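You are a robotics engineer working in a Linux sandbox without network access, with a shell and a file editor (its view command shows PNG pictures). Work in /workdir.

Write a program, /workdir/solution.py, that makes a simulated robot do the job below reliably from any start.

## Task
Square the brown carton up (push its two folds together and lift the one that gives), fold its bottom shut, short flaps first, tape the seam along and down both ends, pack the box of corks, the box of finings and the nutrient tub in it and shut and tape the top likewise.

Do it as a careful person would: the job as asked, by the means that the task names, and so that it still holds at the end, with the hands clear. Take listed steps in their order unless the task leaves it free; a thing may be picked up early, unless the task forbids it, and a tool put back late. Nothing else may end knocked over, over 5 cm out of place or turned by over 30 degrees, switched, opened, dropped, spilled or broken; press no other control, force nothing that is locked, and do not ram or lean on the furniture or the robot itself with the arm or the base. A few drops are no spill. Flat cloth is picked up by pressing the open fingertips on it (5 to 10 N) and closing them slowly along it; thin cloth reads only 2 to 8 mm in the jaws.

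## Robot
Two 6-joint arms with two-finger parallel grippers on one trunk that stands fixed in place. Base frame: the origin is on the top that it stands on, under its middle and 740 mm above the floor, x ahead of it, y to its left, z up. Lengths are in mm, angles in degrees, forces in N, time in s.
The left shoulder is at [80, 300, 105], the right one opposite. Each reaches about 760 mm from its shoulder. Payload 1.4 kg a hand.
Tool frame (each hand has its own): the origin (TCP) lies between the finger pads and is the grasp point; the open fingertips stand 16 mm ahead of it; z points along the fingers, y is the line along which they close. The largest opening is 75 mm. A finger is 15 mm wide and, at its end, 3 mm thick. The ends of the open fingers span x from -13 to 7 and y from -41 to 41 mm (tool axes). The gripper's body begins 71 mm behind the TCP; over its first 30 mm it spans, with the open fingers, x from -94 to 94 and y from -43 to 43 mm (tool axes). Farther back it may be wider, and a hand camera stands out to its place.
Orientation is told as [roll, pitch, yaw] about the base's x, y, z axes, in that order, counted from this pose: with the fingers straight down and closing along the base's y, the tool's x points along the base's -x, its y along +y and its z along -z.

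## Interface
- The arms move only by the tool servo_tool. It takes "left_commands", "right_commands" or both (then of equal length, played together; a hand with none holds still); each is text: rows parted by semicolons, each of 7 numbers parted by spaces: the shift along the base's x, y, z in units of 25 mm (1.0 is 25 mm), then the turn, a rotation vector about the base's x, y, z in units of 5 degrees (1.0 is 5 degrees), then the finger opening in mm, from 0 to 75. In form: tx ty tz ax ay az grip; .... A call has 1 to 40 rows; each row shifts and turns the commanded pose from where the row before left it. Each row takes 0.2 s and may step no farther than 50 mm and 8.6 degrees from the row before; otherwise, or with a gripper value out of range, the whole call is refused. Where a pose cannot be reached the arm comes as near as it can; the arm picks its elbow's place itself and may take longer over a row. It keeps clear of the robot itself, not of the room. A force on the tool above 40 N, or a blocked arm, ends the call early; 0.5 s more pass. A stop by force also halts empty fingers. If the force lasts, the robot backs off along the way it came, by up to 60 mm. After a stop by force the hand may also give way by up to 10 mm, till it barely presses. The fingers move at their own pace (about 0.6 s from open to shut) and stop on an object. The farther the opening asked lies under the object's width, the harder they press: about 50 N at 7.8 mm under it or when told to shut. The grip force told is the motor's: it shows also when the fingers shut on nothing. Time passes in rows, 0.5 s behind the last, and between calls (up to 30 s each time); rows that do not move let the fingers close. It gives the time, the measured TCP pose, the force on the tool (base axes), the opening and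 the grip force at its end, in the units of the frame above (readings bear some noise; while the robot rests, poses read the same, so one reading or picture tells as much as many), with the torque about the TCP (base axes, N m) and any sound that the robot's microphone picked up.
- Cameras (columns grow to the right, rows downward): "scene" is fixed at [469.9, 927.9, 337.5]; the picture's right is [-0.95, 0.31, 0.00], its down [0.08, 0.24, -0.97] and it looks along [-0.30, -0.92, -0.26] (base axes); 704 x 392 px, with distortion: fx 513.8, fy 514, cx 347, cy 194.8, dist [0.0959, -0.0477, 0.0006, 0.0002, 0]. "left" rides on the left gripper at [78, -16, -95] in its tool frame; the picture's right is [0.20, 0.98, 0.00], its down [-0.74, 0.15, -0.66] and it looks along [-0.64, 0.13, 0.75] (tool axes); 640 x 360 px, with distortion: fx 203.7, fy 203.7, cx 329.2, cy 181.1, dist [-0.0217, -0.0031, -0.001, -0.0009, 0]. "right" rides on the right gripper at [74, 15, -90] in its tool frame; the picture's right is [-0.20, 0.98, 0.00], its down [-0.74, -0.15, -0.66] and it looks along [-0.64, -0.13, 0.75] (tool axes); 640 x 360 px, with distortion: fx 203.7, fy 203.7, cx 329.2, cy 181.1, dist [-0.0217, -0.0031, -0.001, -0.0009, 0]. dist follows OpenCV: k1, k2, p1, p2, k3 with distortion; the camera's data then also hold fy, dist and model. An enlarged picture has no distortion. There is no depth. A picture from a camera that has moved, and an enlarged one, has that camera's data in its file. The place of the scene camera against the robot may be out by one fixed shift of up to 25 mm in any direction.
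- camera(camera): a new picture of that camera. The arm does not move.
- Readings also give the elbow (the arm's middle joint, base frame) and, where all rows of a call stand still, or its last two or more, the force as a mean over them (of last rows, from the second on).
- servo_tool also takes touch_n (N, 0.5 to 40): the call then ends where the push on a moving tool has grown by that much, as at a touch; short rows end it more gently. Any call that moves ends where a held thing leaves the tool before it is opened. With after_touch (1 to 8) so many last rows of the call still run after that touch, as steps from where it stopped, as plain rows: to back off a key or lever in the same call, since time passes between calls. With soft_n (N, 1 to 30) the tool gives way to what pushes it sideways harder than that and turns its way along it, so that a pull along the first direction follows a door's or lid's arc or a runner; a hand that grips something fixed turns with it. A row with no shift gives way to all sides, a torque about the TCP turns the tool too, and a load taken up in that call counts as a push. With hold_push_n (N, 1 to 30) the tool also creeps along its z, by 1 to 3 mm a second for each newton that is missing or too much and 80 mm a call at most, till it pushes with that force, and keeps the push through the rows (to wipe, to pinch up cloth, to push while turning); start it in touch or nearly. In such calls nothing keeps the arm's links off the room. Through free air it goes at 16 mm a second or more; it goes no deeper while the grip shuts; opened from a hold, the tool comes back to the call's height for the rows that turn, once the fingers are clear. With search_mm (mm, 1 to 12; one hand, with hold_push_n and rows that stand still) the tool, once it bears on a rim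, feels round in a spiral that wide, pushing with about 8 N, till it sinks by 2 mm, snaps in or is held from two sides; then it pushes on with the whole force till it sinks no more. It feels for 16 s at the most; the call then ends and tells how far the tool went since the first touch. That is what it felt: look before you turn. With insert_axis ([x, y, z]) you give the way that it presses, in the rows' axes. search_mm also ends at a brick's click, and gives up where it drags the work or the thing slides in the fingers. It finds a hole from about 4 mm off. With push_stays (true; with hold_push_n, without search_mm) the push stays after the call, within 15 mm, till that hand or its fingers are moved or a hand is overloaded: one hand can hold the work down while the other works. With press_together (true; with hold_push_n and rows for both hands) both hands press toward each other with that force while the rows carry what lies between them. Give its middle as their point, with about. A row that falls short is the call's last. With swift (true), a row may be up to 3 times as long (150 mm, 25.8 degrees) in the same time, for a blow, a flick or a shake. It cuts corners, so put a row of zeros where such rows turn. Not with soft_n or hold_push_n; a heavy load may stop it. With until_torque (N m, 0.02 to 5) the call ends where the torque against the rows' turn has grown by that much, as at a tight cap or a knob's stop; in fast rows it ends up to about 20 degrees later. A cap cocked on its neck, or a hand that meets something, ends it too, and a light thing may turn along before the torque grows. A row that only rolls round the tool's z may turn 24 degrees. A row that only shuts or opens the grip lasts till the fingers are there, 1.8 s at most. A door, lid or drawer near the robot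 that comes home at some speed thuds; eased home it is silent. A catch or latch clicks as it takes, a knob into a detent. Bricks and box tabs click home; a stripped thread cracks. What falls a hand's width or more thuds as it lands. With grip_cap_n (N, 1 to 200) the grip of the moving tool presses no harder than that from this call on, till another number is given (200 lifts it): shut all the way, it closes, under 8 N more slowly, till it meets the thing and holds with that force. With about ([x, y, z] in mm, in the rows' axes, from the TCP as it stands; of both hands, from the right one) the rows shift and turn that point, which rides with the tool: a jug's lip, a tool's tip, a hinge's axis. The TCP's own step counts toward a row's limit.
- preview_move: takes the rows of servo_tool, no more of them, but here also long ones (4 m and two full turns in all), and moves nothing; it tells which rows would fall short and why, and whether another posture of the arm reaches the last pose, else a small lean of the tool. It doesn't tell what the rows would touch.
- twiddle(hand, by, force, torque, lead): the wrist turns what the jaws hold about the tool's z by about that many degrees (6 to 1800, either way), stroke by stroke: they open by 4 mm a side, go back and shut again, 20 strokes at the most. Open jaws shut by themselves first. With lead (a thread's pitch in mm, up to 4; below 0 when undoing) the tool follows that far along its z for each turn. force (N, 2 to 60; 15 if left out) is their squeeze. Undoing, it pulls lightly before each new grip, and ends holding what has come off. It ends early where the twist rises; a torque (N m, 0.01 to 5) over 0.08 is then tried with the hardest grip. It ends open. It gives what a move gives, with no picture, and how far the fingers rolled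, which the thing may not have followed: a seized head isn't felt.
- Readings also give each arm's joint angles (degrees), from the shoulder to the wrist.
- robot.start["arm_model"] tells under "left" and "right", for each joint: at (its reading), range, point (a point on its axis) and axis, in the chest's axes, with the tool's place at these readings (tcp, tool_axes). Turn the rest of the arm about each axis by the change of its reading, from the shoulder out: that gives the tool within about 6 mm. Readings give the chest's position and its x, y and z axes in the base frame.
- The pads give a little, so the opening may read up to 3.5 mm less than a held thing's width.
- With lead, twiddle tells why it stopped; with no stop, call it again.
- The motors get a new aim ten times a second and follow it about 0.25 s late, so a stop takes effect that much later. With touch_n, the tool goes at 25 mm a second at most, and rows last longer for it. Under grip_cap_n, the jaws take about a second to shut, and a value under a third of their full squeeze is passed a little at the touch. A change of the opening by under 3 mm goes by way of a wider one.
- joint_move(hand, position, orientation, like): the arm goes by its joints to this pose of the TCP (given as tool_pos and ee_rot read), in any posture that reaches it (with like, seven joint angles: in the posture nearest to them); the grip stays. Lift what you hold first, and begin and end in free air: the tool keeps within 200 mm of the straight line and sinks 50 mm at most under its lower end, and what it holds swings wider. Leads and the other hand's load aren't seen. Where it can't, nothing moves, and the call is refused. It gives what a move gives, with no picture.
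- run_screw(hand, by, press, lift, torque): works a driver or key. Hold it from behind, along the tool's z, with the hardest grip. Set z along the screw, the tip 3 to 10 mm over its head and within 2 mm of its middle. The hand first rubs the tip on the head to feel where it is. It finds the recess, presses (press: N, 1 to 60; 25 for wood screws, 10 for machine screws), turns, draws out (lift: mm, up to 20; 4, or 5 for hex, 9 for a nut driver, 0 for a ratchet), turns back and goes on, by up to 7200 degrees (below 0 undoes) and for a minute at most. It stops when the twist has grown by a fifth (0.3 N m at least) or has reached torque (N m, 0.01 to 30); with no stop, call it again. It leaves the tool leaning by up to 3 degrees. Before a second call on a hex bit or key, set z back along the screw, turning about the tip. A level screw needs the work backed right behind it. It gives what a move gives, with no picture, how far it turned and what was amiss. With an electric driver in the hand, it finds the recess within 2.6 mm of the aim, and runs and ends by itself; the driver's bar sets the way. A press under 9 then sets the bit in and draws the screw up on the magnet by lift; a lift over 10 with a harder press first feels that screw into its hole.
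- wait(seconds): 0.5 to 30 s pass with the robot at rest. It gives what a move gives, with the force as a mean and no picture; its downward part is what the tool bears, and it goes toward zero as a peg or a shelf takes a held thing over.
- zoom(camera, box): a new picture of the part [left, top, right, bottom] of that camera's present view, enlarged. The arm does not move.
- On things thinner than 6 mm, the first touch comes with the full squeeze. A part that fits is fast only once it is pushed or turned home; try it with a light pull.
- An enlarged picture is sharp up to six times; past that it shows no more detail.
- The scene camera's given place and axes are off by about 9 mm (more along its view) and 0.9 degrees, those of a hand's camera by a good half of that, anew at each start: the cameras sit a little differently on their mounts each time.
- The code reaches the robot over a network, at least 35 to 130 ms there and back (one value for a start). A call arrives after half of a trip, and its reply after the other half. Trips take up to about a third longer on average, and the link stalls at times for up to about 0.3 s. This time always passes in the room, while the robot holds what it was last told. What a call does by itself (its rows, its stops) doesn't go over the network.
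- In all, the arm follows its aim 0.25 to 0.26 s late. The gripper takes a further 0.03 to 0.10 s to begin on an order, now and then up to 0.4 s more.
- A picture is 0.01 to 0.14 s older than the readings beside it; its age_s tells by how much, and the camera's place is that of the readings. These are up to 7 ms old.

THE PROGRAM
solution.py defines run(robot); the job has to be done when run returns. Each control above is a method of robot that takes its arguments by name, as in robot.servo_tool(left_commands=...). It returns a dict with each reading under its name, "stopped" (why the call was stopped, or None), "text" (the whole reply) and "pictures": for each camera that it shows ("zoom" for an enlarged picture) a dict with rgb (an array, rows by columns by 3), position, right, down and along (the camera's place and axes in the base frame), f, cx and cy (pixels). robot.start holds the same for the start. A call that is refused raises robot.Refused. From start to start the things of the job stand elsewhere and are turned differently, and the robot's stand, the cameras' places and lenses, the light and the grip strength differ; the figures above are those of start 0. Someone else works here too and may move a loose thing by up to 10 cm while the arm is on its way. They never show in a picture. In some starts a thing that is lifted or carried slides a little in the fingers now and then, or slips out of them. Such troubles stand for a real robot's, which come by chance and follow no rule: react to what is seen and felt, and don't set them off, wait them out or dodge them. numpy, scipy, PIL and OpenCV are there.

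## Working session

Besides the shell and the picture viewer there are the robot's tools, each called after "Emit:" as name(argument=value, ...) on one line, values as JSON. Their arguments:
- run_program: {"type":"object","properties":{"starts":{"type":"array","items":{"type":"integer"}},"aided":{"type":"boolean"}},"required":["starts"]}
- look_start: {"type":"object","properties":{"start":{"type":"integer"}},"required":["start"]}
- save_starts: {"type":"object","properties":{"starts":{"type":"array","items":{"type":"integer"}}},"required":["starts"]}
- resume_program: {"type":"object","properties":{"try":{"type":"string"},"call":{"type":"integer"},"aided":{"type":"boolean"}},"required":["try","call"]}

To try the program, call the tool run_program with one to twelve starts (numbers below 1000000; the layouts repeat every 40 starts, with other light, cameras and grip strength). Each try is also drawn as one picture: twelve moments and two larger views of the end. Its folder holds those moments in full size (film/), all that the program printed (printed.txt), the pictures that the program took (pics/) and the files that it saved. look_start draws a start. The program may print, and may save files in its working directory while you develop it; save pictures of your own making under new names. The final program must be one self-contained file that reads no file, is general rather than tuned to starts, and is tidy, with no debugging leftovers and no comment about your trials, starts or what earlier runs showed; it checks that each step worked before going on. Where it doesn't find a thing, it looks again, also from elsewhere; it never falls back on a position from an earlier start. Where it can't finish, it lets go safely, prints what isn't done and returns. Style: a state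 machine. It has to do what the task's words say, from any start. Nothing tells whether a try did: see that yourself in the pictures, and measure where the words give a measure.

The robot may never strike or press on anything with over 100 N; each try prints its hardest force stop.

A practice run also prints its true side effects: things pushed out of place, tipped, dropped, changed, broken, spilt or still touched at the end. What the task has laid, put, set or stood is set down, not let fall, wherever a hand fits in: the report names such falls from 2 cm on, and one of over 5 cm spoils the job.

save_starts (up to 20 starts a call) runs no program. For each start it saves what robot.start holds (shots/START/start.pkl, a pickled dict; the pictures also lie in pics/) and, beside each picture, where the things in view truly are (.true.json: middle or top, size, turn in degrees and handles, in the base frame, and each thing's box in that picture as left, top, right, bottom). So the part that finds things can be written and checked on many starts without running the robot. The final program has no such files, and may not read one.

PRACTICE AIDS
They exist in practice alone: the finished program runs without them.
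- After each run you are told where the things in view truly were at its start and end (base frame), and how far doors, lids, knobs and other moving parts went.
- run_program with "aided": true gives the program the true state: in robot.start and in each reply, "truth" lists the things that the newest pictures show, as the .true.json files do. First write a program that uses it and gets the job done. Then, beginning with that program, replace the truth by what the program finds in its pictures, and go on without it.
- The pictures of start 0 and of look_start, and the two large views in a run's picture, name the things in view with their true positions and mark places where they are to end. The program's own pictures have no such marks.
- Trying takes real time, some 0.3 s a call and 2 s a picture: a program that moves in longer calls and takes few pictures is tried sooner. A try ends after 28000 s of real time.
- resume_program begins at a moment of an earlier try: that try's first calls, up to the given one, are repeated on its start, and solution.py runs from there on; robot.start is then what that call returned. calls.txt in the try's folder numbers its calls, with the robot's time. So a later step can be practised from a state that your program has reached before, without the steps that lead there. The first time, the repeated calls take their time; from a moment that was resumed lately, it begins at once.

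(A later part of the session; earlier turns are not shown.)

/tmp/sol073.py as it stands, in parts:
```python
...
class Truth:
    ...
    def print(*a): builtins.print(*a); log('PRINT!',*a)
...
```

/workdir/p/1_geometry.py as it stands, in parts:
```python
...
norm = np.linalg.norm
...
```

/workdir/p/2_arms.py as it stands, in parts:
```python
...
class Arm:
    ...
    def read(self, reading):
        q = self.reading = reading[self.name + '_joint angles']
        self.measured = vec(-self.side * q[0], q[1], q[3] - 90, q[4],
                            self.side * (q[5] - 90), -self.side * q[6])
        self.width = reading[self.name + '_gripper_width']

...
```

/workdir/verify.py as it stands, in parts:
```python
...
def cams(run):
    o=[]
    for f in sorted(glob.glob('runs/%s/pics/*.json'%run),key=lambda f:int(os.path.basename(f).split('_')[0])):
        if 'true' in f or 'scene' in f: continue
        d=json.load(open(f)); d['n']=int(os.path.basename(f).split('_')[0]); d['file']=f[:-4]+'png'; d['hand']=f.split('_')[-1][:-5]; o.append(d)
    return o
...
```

View /workdir/pics/a.png

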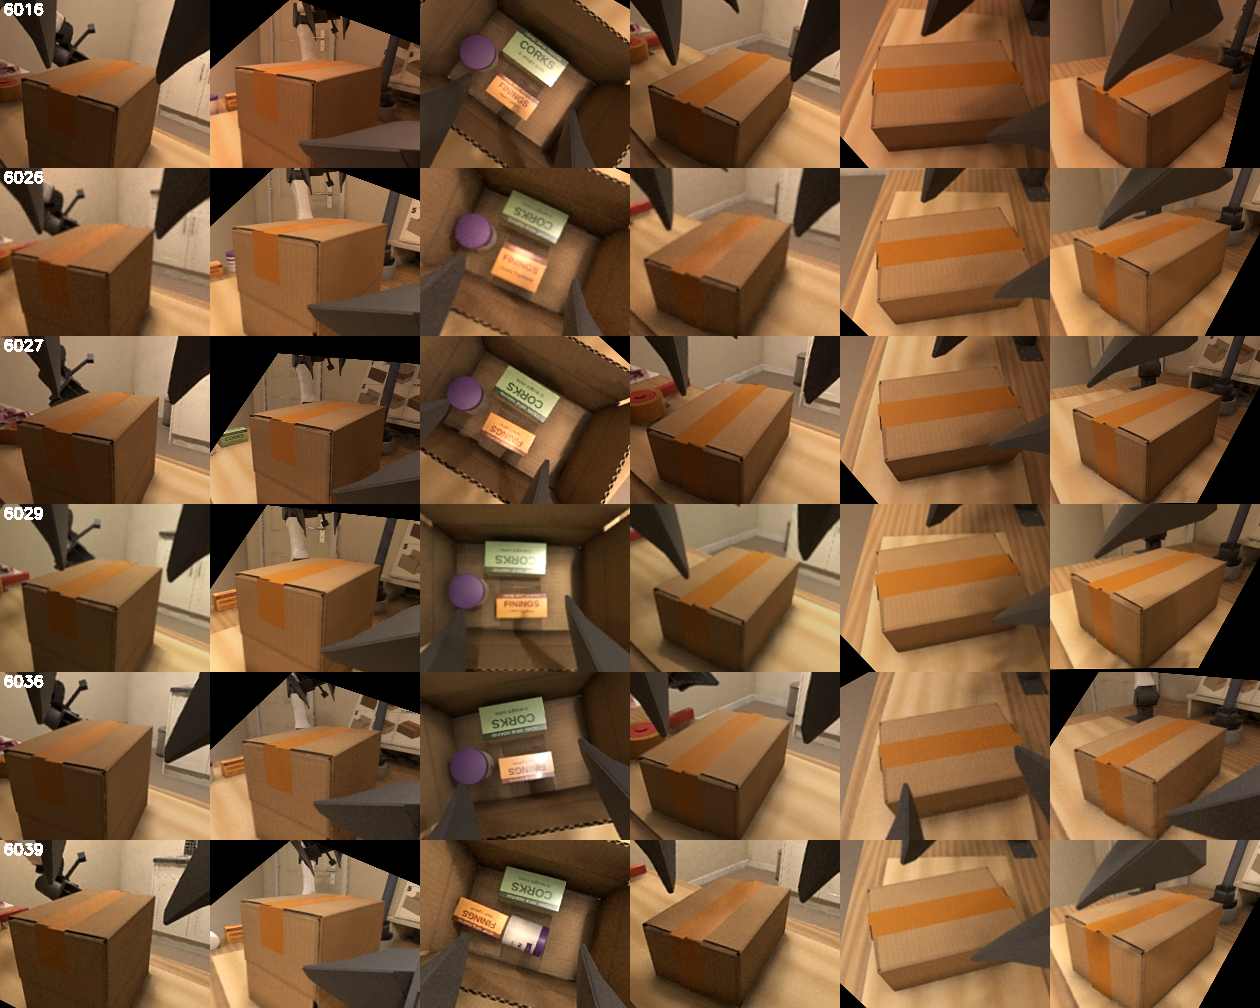

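View /workdir/runs/075_start6014/film.png

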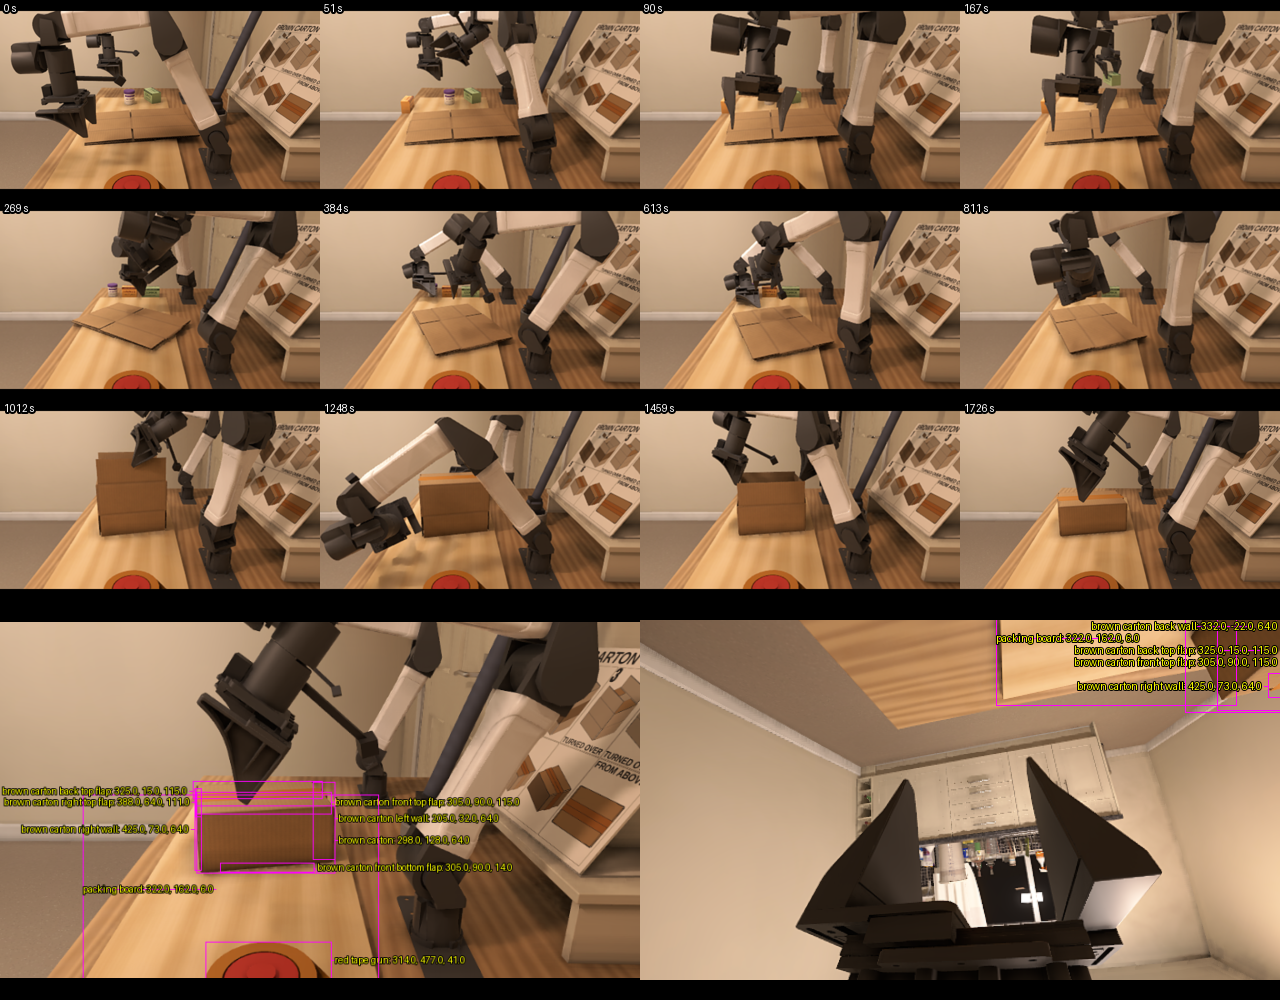

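View /workdir/runs/075_start6039/film.png

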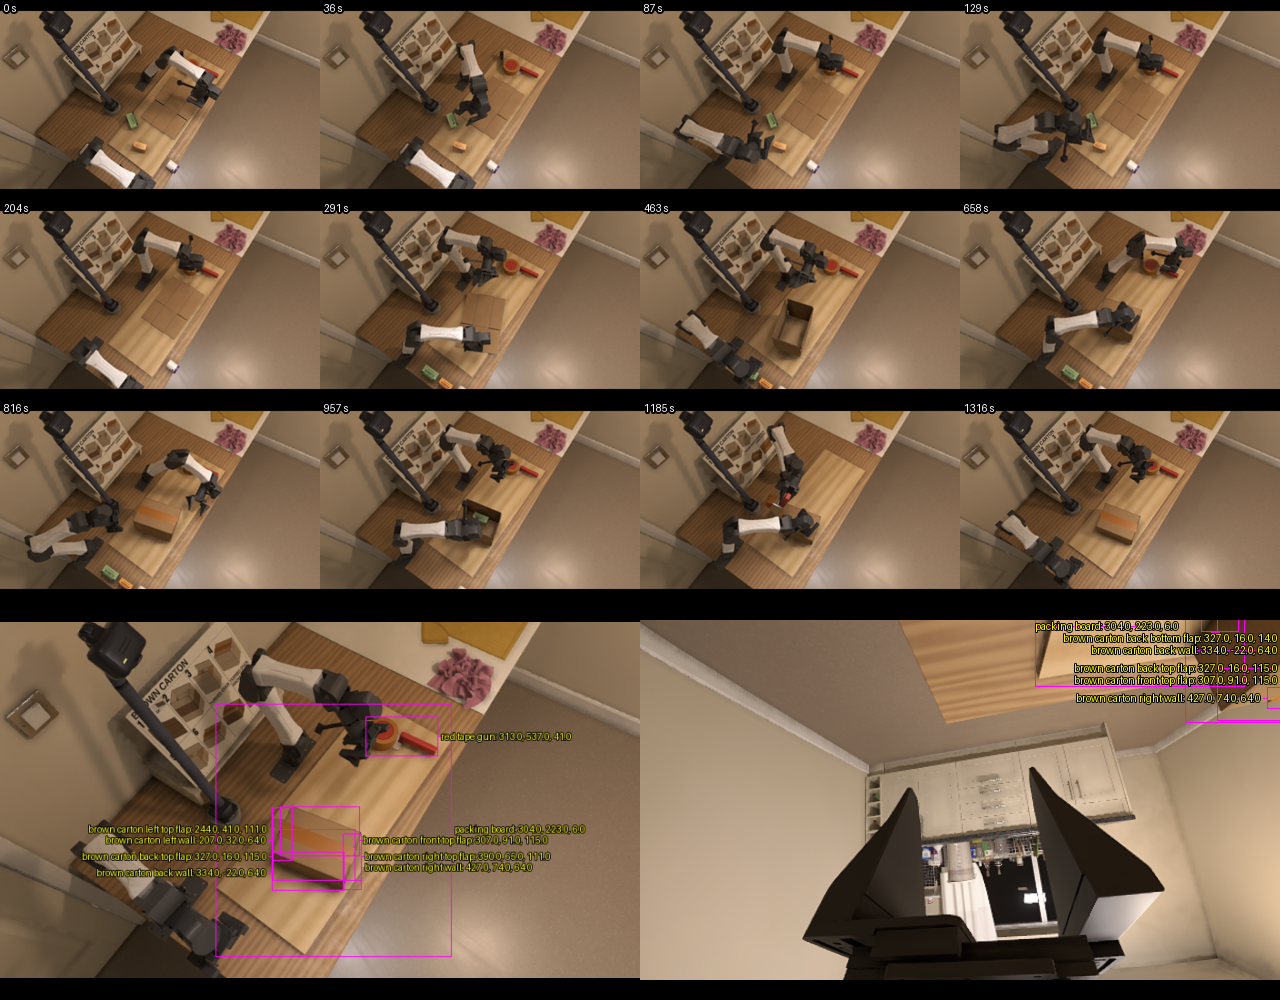

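```bash
cd /workdir; cat runs/075_start6039/printed.txt; cat runs/075_start6014/printed.txt; cat p/2_arms.py
```

```text
The job is done.
The job is done.
# --------------------------------------------------------------------------------------------
# The arms
# --------------------------------------------------------------------------------------------

JOINT_MIN = vec(-148, -88, -75, -88, -88, -118)
JOINT_MAX = vec(148, 118, 85, 88, 88, 118)
STIFFNESS = vec(80, 80, 80, 10, 10, 10)        # N m per radian
FLEX = vec(0, .04, .07, .15, .2, 0)            # unread give, degrees per N m
PLAY = vec(0, .04, .03, .05, .18, 0)           # unread backlash, degrees
FRICTION = vec(.35, .18, .24, .6, .8, .65)     # lag behind the command, degrees
LOAD_FRICTION = vec(.1, .1, .1, .3, .3, .3)    # further lag, degrees per N m
SAG = vec(0, 0, .22, 0, 0, 0)
LEVER = vec(7, 7, 6, 5.8, 5.8, 5.8)            # rough travel of the hand, mm per degree
CAMERA_MOUNT = {'left': (vec(78, -16, -95.5), rot([-34.38, -28.08, 74.67])),
                'right': (vec(78, 16, -95), rot([-29.48, -36.15, 96.78]))}
PAD = vec(0, 0, 12)

# The errors of one arm's model, as they lie in one vector.
OFFSETS, CAMERA_SHIFT, CAMERA_TURN = slice(0, 6), slice(6, 9), slice(9, 12)
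BASE_SHIFT, MORE_FLEX, MORE_PLAY, ERRORS = slice(12, 15), slice(15, 21), slice(21, 27), 27

BOARD_TOP, FOOT_RADIUS = 12, 55
FURNITURE = [Box(vec(0, 0, BOARD_TOP - 500), vec(4000, 4000, 1000), np.eye(3)),
             Box(vec(-650, 0, 0), vec(1000, 4000, 4000), np.eye(3)),
             Box(vec(0, 0, 20), vec(96, 96, 40), np.eye(3)),
             Box(vec(0, 0, 50), vec(70, 70, 100), np.eye(3)),
             Box(vec(-15, 0, 400), vec(70, 44, 1000), np.eye(3))]


class Arm:
    """Kinematics of one soft arm, and what it has been told so far."""

    def __init__(self, name, reading):
        self.name = name
        self.side = 1 if name == 'left' else -1
        self.shoulder = vec(60, 300 * self.side, 105)
        self.rest = Goal(vec(300, 320 * self.side, 220), tool(0, 55), 75)
        self.errors = np.zeros(ERRORS)
        self.grip, self.rows_told, self.aim_lost = 75, 0, False
        self.only_looks = False     # such an arm makes way for the other one
        self.let_go()
        self.read(reading)
        self.restart()
        self.last_route = [self.q]

    def let_go(self):
        self.contact = PAD          # where the hand's force acts, in the tool frame
        self.mass, self.mass_centre = 0, ZERO
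        self.held = []              # balls that cover what the hand carries

    def read(self, reading):
        q = self.reading = reading[self.name + '_joint angles']
        self.measured = vec(-self.side * q[0], q[1], q[3] - 90, q[4],
                            self.side * (q[5] - 90), -self.side * q[6])
        self.width = reading[self.name + '_gripper_width']

    def restart(self):
        """Takes the place where the arm rests for the place where it is meant to be."""
        self.q = self.measured
        self.p, self.R = self.pose()
        self.aim = self.chain(self.q)[:2]
        self.force = ZERO
        self.drift = np.zeros(6)    # the way that each joint has moved last
        self.trim = np.zeros(6)

    def chain(self, q):
        """TCP, tool axes, and a point and an axis of each joint, by the nominal model."""
        p, R, points, axes = self.shoulder, np.eye(3), [], []
        links = ((0, 0, 0), (20, 0, 0), (0, 0, 264), (245, 0, 60), (74, 0, 0), (0, 0, 0))
        for angle, link, axis in zip(q, links, (2, 1, 1, 1, 2, 0)):
            p = p + R @ link
            R = R @ (rot_x, rot_y, rot_z)[axis](angle)
            points.append(p)
            axes.append(R[:, axis])
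        return p + R @ (166.3, 0, -44), R @ TOOL_AHEAD, np.array(points), np.array(axes)

    def inverse(self, p, R):
        wrist = p - R @ (44, 0, 166.3) - self.shoulder
        swing = bearing(wrist)
        M = rot_z(-swing) @ R
        pitch = np.arctan2(-M[2, 2], M[0, 2])
        out = np.hypot(wrist[0], wrist[1]) - 20 - 74 * np.cos(pitch)
        up = wrist[2] + 74 * np.sin(pitch)
        upper, fore = 264, np.hypot(245, 60)
        bend = np.arccos(np.clip((out**2 + up**2 - upper**2 - fore**2) / (2 * upper * fore), -1, 1))
        lift = np.arctan2(out, up) - np.arctan2(fore * np.sin(bend), upper + fore * np.cos(bend))
        elbow = bend - np.arctan2(245, 60)
        return np.r_[swing, np.degrees([lift, elbow, pitch - lift - elbow,
                                        np.arcsin(np.clip(M[1, 2], -1, 1)),
                                        np.arctan2(M[1, 0], M[1, 1])])]

    def weight_torque(self, q):
        """Torque on each joint that bears the arm's own weight, N m."""
        _, R, P, axes = self.chain(q)
        centres = vec((P[1] + P[2]) / 2, (P[2] + P[3]) / 2, .25 * P[3] + .75 * P[4] + 45 * axes[4],
                      P[4] + 5 * R[:, 2], P[4] + 75 * R[:, 2])
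        beyond = np.arange(1, 6) >= np.arange(6)[:, None]
        moment = np.einsum('jm,jmk->jk', beyond * vec(1.47, .98, .47, .4, .75), centres - P[:, None])
        return .00981 * (moment[:, 0] * axes[:, 1] - moment[:, 1] * axes[:, 0])

    def unread(self, q, errors):
        """How far the joints truly stand from their readings."""
        torque = self.weight_torque(q)
        return (errors[OFFSETS] + (FLEX + errors[MORE_FLEX]) * torque
                + (PLAY + errors[MORE_PLAY]) * np.tanh(torque / .1))

    def pose(self, q=None, errors=None):
        """True TCP and tool axes at some joint readings, by default the present ones."""
        q = self.measured if q is None else q
        errors = self.errors if errors is None else errors
        p, R = self.chain(q + self.unread(q, errors))[:2]
        return p + errors[BASE_SHIFT], R

    def where(self, point=FINGERTIP):
        p, R = self.pose()
        return p + R @ point

    def mount(self, errors=None):
        errors = self.errors if errors is None else errors
        p, R = CAMERA_MOUNT[self.name]
        return p + errors[CAMERA_SHIFT], rot(errors[CAMERA_TURN]) @ R

    def camera_pose(self, q=None, errors=None):
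        (p, R), (place, axes) = self.pose(q, errors), self.mount(errors)
        return p + R @ place, R @ axes

    def joints_for(self, p, R):
        """Joint readings for a true pose, and their least distance from a limit."""
        q = self.inverse(p - self.errors[BASE_SHIFT], R)
        q = q - self.unread(q, self.errors)
        wrist_when_stretched = 105 + .45 * q[2] - q[3]
        return q, min((q - JOINT_MIN).min(), (JOINT_MAX - q).min(), wrist_when_stretched)

    def leaning(self, place, R, point=ZERO, grip=None, force=ZERO):
        """The goal with a point of the tool at a place, leant outward as far as reach demands."""
        axis = unit(np.cross(place - self.shoulder, UP))
        for angle in range(0, 60, 2):
            leant = rot(angle * axis) @ R
            if self.joints_for(place - leant @ point, leant)[1] > 6:
                break
        return Goal(place - leant @ point, leant, grip, force)

    def above(self, goal, height):
        return self.leaning(goal.p + height * UP, goal.R, grip=goal.grip)

    @property
    def droops(self):
        """Whether the hand is to be level, with nothing on it but the weight of a heavy load."""
        return self.mass > .3 and abs(self.R[2, 2]) < .5 and norm(self.force) < 1

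    def aim_for(self, q, force, slack=False):
        """The pose to command so that the soft joints get to q and exert a force there.

        With slack, the friction of a wrist that has got there is left to bear a part of the load.
        """
        self.drift = np.clip(self.drift + (q - self.q) / .25, -1, 1)
        self.q = q
        p, R, points, axes = self.chain(q)

        def torque_of(point, push):
            return (np.cross(p + R @ point - points, push) * axes).sum(1) / 1000

        # The robot takes itself for blocked where its command lies too far beyond the hand.
        pushing = torque_of(self.contact, force)
        give = norm(self.chain(q + np.degrees(pushing / STIFFNESS))[0] - p)
        pushing /= max(1, give / 125, (give - 5 * norm(force)) / 29)
        torque = pushing + torque_of(self.mass_centre, 9.81 * self.mass * UP)
        lag = FRICTION + LOAD_FRICTION * np.abs(self.weight_torque(q) - torque)
        drift = np.r_[self.drift[:3], .5 if slack else self.drift[3], self.drift[4:]]
        q = q + np.degrees(torque / STIFFNESS) + FLEX * torque + drift * lag - SAG + self.trim
        return self.chain(np.clip(q, JOINT_MIN + .5, JOINT_MAX - .5))[:2]

    def balls(self, Q, grip=None):
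        """Centres (postures x balls x 3) and radii of balls that cover the arm and its load."""
        Q = np.atleast_2d(Q) + self.errors[OFFSETS]
        centres, radii = [], []

        def turn(joint, axis):
            return rot(np.outer(Q[:, joint], np.eye(3)[axis]))

        def cover(balls):
            balls = vec(*balls)
            centres.append(p[:, None] + np.einsum('nij,kj->nki', R, balls[:, :3]))
            radii.append(balls[:, 3])

        R = turn(0, 2)
        p, R = self.shoulder + self.errors[BASE_SHIFT] + R @ (20, 0, 0), R @ turn(1, 1)
        cover([(0, 0, z, 38) for z in (110, 160, 210, 264)])
        p, R = p + R @ (0, 0, 264), R @ turn(2, 1)
        cover([(x, 0, 60, 36) for x in (45, 95, 145, 195, 245)])
        p, R = p + R @ (245, 0, 60), R @ turn(3, 1)
        cover([(74, 0, 60, 42), (35, 0, 35, 35)])
        p, R = p + R @ (74, 0, 0), R @ turn(4, 2) @ turn(5, 0)
        cover([(x, 0, 0, 34) for x in (-10, 30, 65)])
        p, R = p + R @ (166.3, 0, -44), R @ TOOL_AHEAD
        grip = self.grip if grip is None else grip
        jaw, slide, stalk = grip / 2, 25 + .375 * grip, -16 * self.side
        finger = ((0, jaw, 10, 6), (-4, jaw + 2, -3, 7), (-16, jaw + 2, -6, 7), (-4, jaw + 5, -17, 10),
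                  (-26, jaw + 5, -18, 10), (-10, jaw + 10, -35, 17), (-40, jaw + 10, -35, 17),
                  (-75, jaw + 12, -50, 18), (-10, slide, -62, 20), (-45, slide, -62, 20),
                  (-76, slide, -62, 20))
        cover([(x, side * y, z, r) for side in (1, -1) for x, y, z, r in finger]
              + [(-10, 0, -65, 20), (-76, 0, -65, 20), (88, stalk, -105, 19),
                 (55, stalk, -108, 10), (25, stalk, -108, 10)] + self.held)
        return np.concatenate(centres, 1), np.concatenate(radii)

    def own_distance(self, centres):
        """How far the balls of the hand are from the arm's own mounting and upper arm."""
        hand, upper_arm = centres[:, 11:], centres[:, None, :4]
        mounting = Box(self.shoulder + self.errors[BASE_SHIFT] + (5, 0, -45), vec(110, 90, 170), np.eye(3))
        shoulder_joint = 3.2 * centres[:, :1] - 2.2 * centres[:, 1:2]
        return np.min([mounting.distance(hand), norm(hand - shoulder_joint, axis=-1) - 47,
                       norm(hand[:, :, None] - upper_arm, axis=-1).min(-1) - 38], 0)

    def can_reach(self, goal):
        """Whether the hand can be lowered to a goal without coming too near its own arm."""
        if self.joints_for(goal.p, goal.R)[1] < 4:
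            return False
        way = goal, self.above(goal, 35), self.above(goal, 75)
        centres, radii = self.balls([self.joints_for(stop.p, stop.R)[0] for stop in way])
        return (self.own_distance(centres) - radii[11:]).min() > 11

    def distance(self, points):
        centres, radii = self.balls(self.q)
        return (norm(points[..., None, :] - centres[0], axis=-1) - radii).min(-1)


class Body:
    """Moves both arms: along given ways, with forces, or round what is in the room."""

    def __init__(self, robot):
        self.robot = robot
        self.left, self.right = self.arms = Arm('left', robot.start), Arm('right', robot.start)
        self.obstacles = {}
        self.last_sound = ''

    def other(self, arm):
        return self.right if arm is self.left else self.left

    def call(self, control, **arguments):
        try:
            reply = getattr(self.robot, control)(**arguments)
        except self.robot.Refused as refusal:
            raise Trouble(f'{control} was refused: {refusal}') from refusal
        if 'left_tool_pos' in reply:
            for arm in self.arms:
                arm.read(reply)
        for line in reply['text'].splitlines():
            if line.startswith('heard'):
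                self.last_sound = line.split()[-1]
        return reply

    def wait(self, seconds):
        self.call('wait', seconds=seconds)

    def play(self, paths, hold=0, retries=2, **options):
        """Runs the arms through lists of (joints, opening, force), one row for each."""
        count = max(map(len, paths.values())) + max(hold, *(2 * arm.droops for arm in paths))
        paths = {arm: path + path[-1:] * (count - len(path)) for arm, path in paths.items()}
        rows, sources = {arm: [] for arm in paths}, []
        for i in range(count):
            steps = {}
            for arm, path in paths.items():
                q, grip, force = path[i]
                (p0, R0), (p, R) = arm.aim, arm.aim_for(q, force, slack=arm.droops and i == count - 1)
                steps[arm] = (p - p0) / 25, turn_of(R @ R0.T) / 5, grip
                arm.aim, arm.only_looks = (p, R), False
            parts = 1 + int(max(max(norm(s) / 1.95, norm(t) / 1.7) for s, t, _ in steps.values()))
            sources += [i] * parts
            for arm, (shift, turn, grip) in steps.items():
                rows[arm] += [' '.join(f'{v:.5f}' for v in (*shift / parts, *turn / parts, grip))] * parts
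                arm.rows_told += parts
        for i in range(0, len(sources), 40):
            commands = {arm.name + '_commands': ';'.join(rows[arm][i:i + 40]) for arm in paths}
            reply = self.call('servo_tool', **commands, **options)
            shortfalls = [float(shift) + 3 * float(turn)
                          for shift, turn in re.findall(r'short by (\S+) mm and (\S+) degrees', reply['text'])]
            if reply['stopped'] or 'out of reach' in reply['text'] and max(shortfalls, default=np.inf) > 10:
                rest = {arm: path[sources[:i + 40][-1]:] for arm, path in paths.items()}
                self.resume(rest, reply['stopped'] or 'out of reach', retries)
                break
            for arm in paths:
                arm.aim_lost |= bool(shortfalls)

    def resume(self, paths, reason, retries):
        """The robot may take a soft arm that only trails under its load for blocked; that one goes on."""
        goals = {arm: (arm.p, arm.R, arm.force) for arm in paths}
        self.take_stock(paths)
        behind = max(norm(arm.pose(path[0][0])[0] - arm.p) for arm, path in paths.items())
        if 'blocked' not in reason or behind > 50 or not retries:
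            raise Trouble(f'a move ended early ({reason})')
        for arm, path in paths.items():
            q, grip, force = path[0]
            ramp = [(arm.q + (q - arm.q) * share, grip, force * share) for share in np.linspace(.2, 1, 5)]
            paths[arm] = [(q, grip, .92 * force) for q, grip, force in ramp + path]
            arm.p, arm.R, arm.force = goals[arm]
        self.play(paths, retries=retries - 1)

    def restate_aim(self, arm):
        """Rows only tell steps; this tells the robot the pose that they are meant to add up to."""
        angles = Rotation.from_matrix(arm.aim[1] @ rot_y(180)).as_euler('xyz', degrees=True)
        with contextlib.suppress(Trouble):
            self.call('joint_move', hand=arm.name, position=arm.aim[0].tolist(), orientation=angles.tolist(),
                      like=list(arm.reading))
            arm.rows_told, arm.aim_lost = 0, False

    def take_stock(self, stopped):
        """A stop resets the commands of both hands; one that had no part in it presses on."""
        for arm in self.arms:
            task = Goal(arm.p, arm.R, arm.grip, arm.force)
            arm.restart()
            arm.aim, arm.aim_lost = arm.aim_for(arm.q, ZERO), True
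            self.restate_aim(arm)
            if arm not in stopped and task.force.any():
                self.go_one(arm, task)

    def settle(self, arm):
        """Nudges the joints against their friction till the hand is where it is meant to be."""
        for _ in range(4):
            if norm(arm.pose()[0] - arm.p) < 2.5:
                break
            miss = np.clip(arm.q - arm.measured, -1, 1)
            arm.trim = arm.trim + miss * (miss * arm.drift > .8 * abs(miss))
            arm.drift = np.clip(arm.drift + miss / .1, -1, 1)
            self.play({arm: [(arm.q, arm.grip, arm.force)]})

    def go(self, left=None, right=None, step=25, turn_step=6, **options):
        """Takes each hand straight through its goal or list of goals, both in time together."""
        ways = {arm: way if isinstance(way, list) else [way]
                for arm, way in zip(self.arms, (left, right)) if way is not None}
        paths = {arm: [] for arm in ways}
        last = {arm: Goal(arm.p, arm.R, arm.grip, arm.force) for arm in ways}
        for k in range(max(map(len, ways.values()))):
            legs, count = {}, 1
            for arm, way in ways.items():
                a = last[arm]
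                b = last[arm] = Goal(*(old if new is None else new
                                       for old, new in zip(a, way[min(k, len(way) - 1)])))
                legs[arm] = a, b, turn_of(b.R @ a.R.T)
                count = max(count, norm(b.p - a.p) / step, norm(legs[arm][2]) / turn_step,
                            norm(b.force - a.force) / 3)
            for arm, (a, b, turn) in legs.items():
                for t in np.linspace(0, 1, int(count + 1.999))[1:]:
                    q, margin = arm.joints_for(a.p + (b.p - a.p) * t, rot(turn * t) @ a.R)
                    if margin < -10:
                        raise Trouble(f'the {arm.name} hand cannot reach {b.p.round()}')
                    paths[arm].append((q, b.grip, a.force + (b.force - a.force) * t))
        for arm, goal in last.items():
            arm.p, arm.R, arm.grip, arm.force = goal
        self.play(paths, **options)

    def go_both(self, pairs, **options):
        self.go([left for left, _ in pairs], [right for _, right in pairs], **options)

    def go_one(self, arm, way, **options):
        self.go(**{arm.name: way}, **options)

    def clearance(self, arm, Q, grip=None, ignore=(), table=True):
        """For each posture, the least gap between the arm and anything else."""
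        X, radii = arm.balls(Q, grip)
        boxes = FURNITURE[0 if table else 1:] + [
            box for name, box in self.obstacles.items() if name not in ignore]
        gap = np.min([box.distance(X) for box in boxes] + [self.other(arm).distance(X) - 15], 0)
        gap[:, 11:] = np.minimum(gap[:, 11:], arm.own_distance(X) + 5)
        return (gap - radii).min(1)

    def route(self, arm, end, berth):
        """Postures between which the joints can run straight without meeting anything."""
        start = arm.q
        at_start, at_end = self.clearance(arm, [start, end]) - 3

        def span(a, b):
            return norm((a - b) * LEVER, axis=-1)

        def free(a, b):
            Q = np.linspace(a, b, int(span(a, b) / 18) + 2)
            needed = np.minimum(at_start + .1 * span(Q, start), at_end + .1 * span(Q, end))
            return (self.clearance(arm, Q) > np.minimum(berth, needed)).all()

        if free(start, end):
            return [start, end]
        chance = np.random.default_rng(0)
        stops = (start + (end - start) * chance.uniform(0, 1, (400, 1)).round(1)
                 + chance.normal(0, 1, (400, 6)) * chance.uniform(3, 35, (400, 1)))
        stops = np.clip(stops, (-100, -50, -65, -80, -75, -110), (100, 99, 77, 80, 75, 110))
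        stops = stops[self.clearance(arm, stops) > berth]
        stops = stops[np.argsort(span(stops, start) + span(stops, end))]
        firsts, lasts = [], []
        for stop in (*stops[:40], *arm.last_route, *stops[40:150]):
            is_first, is_last = free(start, stop), free(stop, end)
            if is_first and is_last:
                return [start, stop, end]
            firsts += [stop] * int(is_first)
            lasts += [stop] * int(is_last)
            for a, b in ([(stop, b) for b in lasts[:6] if is_first]
                         + [(a, stop) for a in firsts[:6] if is_last]):
                if free(a, b):
                    return [start, a, b, end]
        return None

    def move(self, arm, goal):
        """Takes a hand through free air to a goal, round whatever is in its way."""
        end, margin = arm.joints_for(goal.p, goal.R)
        if margin < -5:
            raise Trouble(f'the {arm.name} hand cannot reach {goal.p.round()}')
        grip = arm.grip if goal.grip is None else goal.grip
        arm.grip = min(arm.grip, grip)
        other, (centres, radii) = self.other(arm), arm.balls(end)
        crowded = other.only_looks and (other.distance(centres) - radii).min() < 35
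        stops = None if crowded else self.route(arm, end, 22)
        if not stops and other.only_looks:
            arm.only_looks = False
            self.move(other, other.rest)
            stops = self.route(arm, end, 22)
        stops, path = stops or self.route(arm, end, 8), []
        if not stops:
            raise Trouble(f'there is no free way for the {arm.name} arm')
        for a, b in zip(stops, stops[1:]):
            path += [(q, arm.grip, ZERO) for q in np.linspace(a, b, int(norm((b - a) * LEVER) / 45) + 2)[:-1]]
        path += [(end + (path[-1][0] - end) * share, grip, ZERO) for share in (.45, .15, .04, 0)]
        arm.p, arm.R, arm.grip, arm.force = goal.p, goal.R, grip, ZERO
        arm.trim, arm.last_route = np.zeros(6), stops
        self.play({arm: path[1:]})

    def pictures(self, *arms):
        self.wait(.5)
        return [View(self.call('camera', camera=arm.name)['pictures'][arm.name], arm, self.other(arm))
                for arm in arms]

    def face(self, arm, eye, target):
        """Brings a hand's camera to or near a place, with a target in the free part of its view."""
        place, axes = arm.mount()
        for spread in (20, 50, 100):
            options = []
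            for shift, aside, roll in itertools.product(
                    np.random.default_rng(0).normal(0, spread, (12, 3)), (0, -15, 15, -35, 35), range(0, 360, 15)):
                sight = unit(target - eye - shift)
                R = (tool(bearing(sight), -np.degrees(np.arcsin(sight[2])), roll)
                     @ rot_y(aside) @ rot_x(-12) @ axes.T)
                goal = Goal(eye + shift - R @ place, R, 75)
                q, margin = arm.joints_for(goal.p, R)
                if margin > 5 and abs(q[4]) < 75:
                    options.append((norm(shift) + abs(aside) + .06 * norm((q - arm.q) * LEVER), q, goal))
            for _, q, goal in sorted(options, key=lambda option: option[0]):
                if self.clearance(arm, q, 75)[0] > 25:
                    self.move(arm, goal)
                    arm.only_looks = True
                    if arm.aim_lost or arm.rows_told > 400:
                        self.restate_aim(arm)
                    return
        raise Trouble(f'the {arm.name} camera cannot be brought to {eye.round()}')
```

```bash
cd /workdir; cat > /tmp/v.py <<'E'
src=open('verify.py').read().split('rows=[]')[0]; exec(src)
C=cams('075_start6014'); ims=[]
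for d in C:
    if d['hand']=='left' and 150<d['n']<520 and np.linalg.norm(np.subtract(d['position'],(160,220,370)))<60:
        im=cv2.imread(d['file']); a,b=np.meshgrid(np.linspace(330,-260,250),np.linspace(600,50,233)); P=np.dstack([b,a,a*0+20])-d['position']
        z=P@d['along']; u=P@d['right']/z*d['f']+d['cx']; v=P@d['down']/z*d['f']+d['cy']
        o=cv2.remap(im,u.astype(np.float32),v.astype(np.float32),cv2.INTER_CUBIC); cv2.putText(o,str(d['n']),(3,14),0,.5,(255,255,255),2); cv2.drawMarker(o,(125,116),(255,0,0)); ims.append(o); print(d['n'],d['position'])
while len(ims)%5: ims.append(ims[0]*0)
cv2.imwrite('pics/a.png',np.vstack([np.hstack(ims[i:i+5]) for i in range(0,len(ims),5)]))
E
python3 /tmp/v.py; cat lg.py | head -30; for r in runs/07[234]_*; do echo -n "$(basename $r | cut -c10-):$(grep -c 'drag' $r/log.txt) "; done
```

```text
170 [160.6, 224.2, 350.9]
192 [150.0, 213.9, 382.1]
215 [149.8, 213.7, 382.7]
247 [148.5, 212.3, 384.8]
269 [149.8, 213.0, 383.5]
302 [147.7, 213.4, 384.5]
322 [149.4, 213.2, 380.9]
353 [147.7, 214.5, 383.8]
374 [150.2, 212.2, 381.7]
406 [147.6, 213.8, 385.3]
426 [149.5, 212.6, 381.0]
457 [148.8, 213.7, 385.0]
480 [149.9, 213.3, 380.8]
500 [151.3, 213.8, 380.9]
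#!/usr/bin/env python3
"""lg.py RUN [FROM TO [regex]] : log lines of calls; without range the states and prints"""
import sys,re,glob
for f in sorted(glob.glob('/workdir/runs/%s/log.txt'%sys.argv[1].replace(':','*start'))):
    n=0; o=[]
    for l in open(f):
        w=l.split(); m=re.match(r'(== | +)(\d+) ',l); n=int(m[2]) if m else n
        if len(sys.argv)<3:
            if w and w[0]=='==' and w[2] not in('check_carton','make_room','fold_longs','seek_all'): o.append(w[2]+':'+w[1])
            elif 'PRINT!' in l or 'CRASH' in l: o.append('[%s]'%l[7:].strip().split(': ',1)[-1][:50])
        elif int(sys.argv[2])<=n<=int(sys.argv[3]) and re.search(sys.argv[4] if len(sys.argv)>4 else '',l):
            print(re.sub(r' (bb|fb|lb|rb|lw|rw)=(90|8[5-9])|:\d{3,4}| real.*| f\([-\d ]+\)(?= [|R])','',' '.join(w))[:190])
    if o: print(f.split('/')[-2],' '.join(o))
4001:8 4003:7 4005:7 4008:7 4012:7 4015:8 4017:7 4020:15 4026:7 4027:14 4028:7 4034:15 4020:7 5000:8 5002:7 5006:8 5007:14 5018:0 5021:7 5022:7 5023:15 5024:15 5025:8 5035:0 5004:8 5007:7 5009:7 5011:14 5018:8 5019:7 5031:8 5032:8 5033:7 5035:14 5037:14 5038:8 
```

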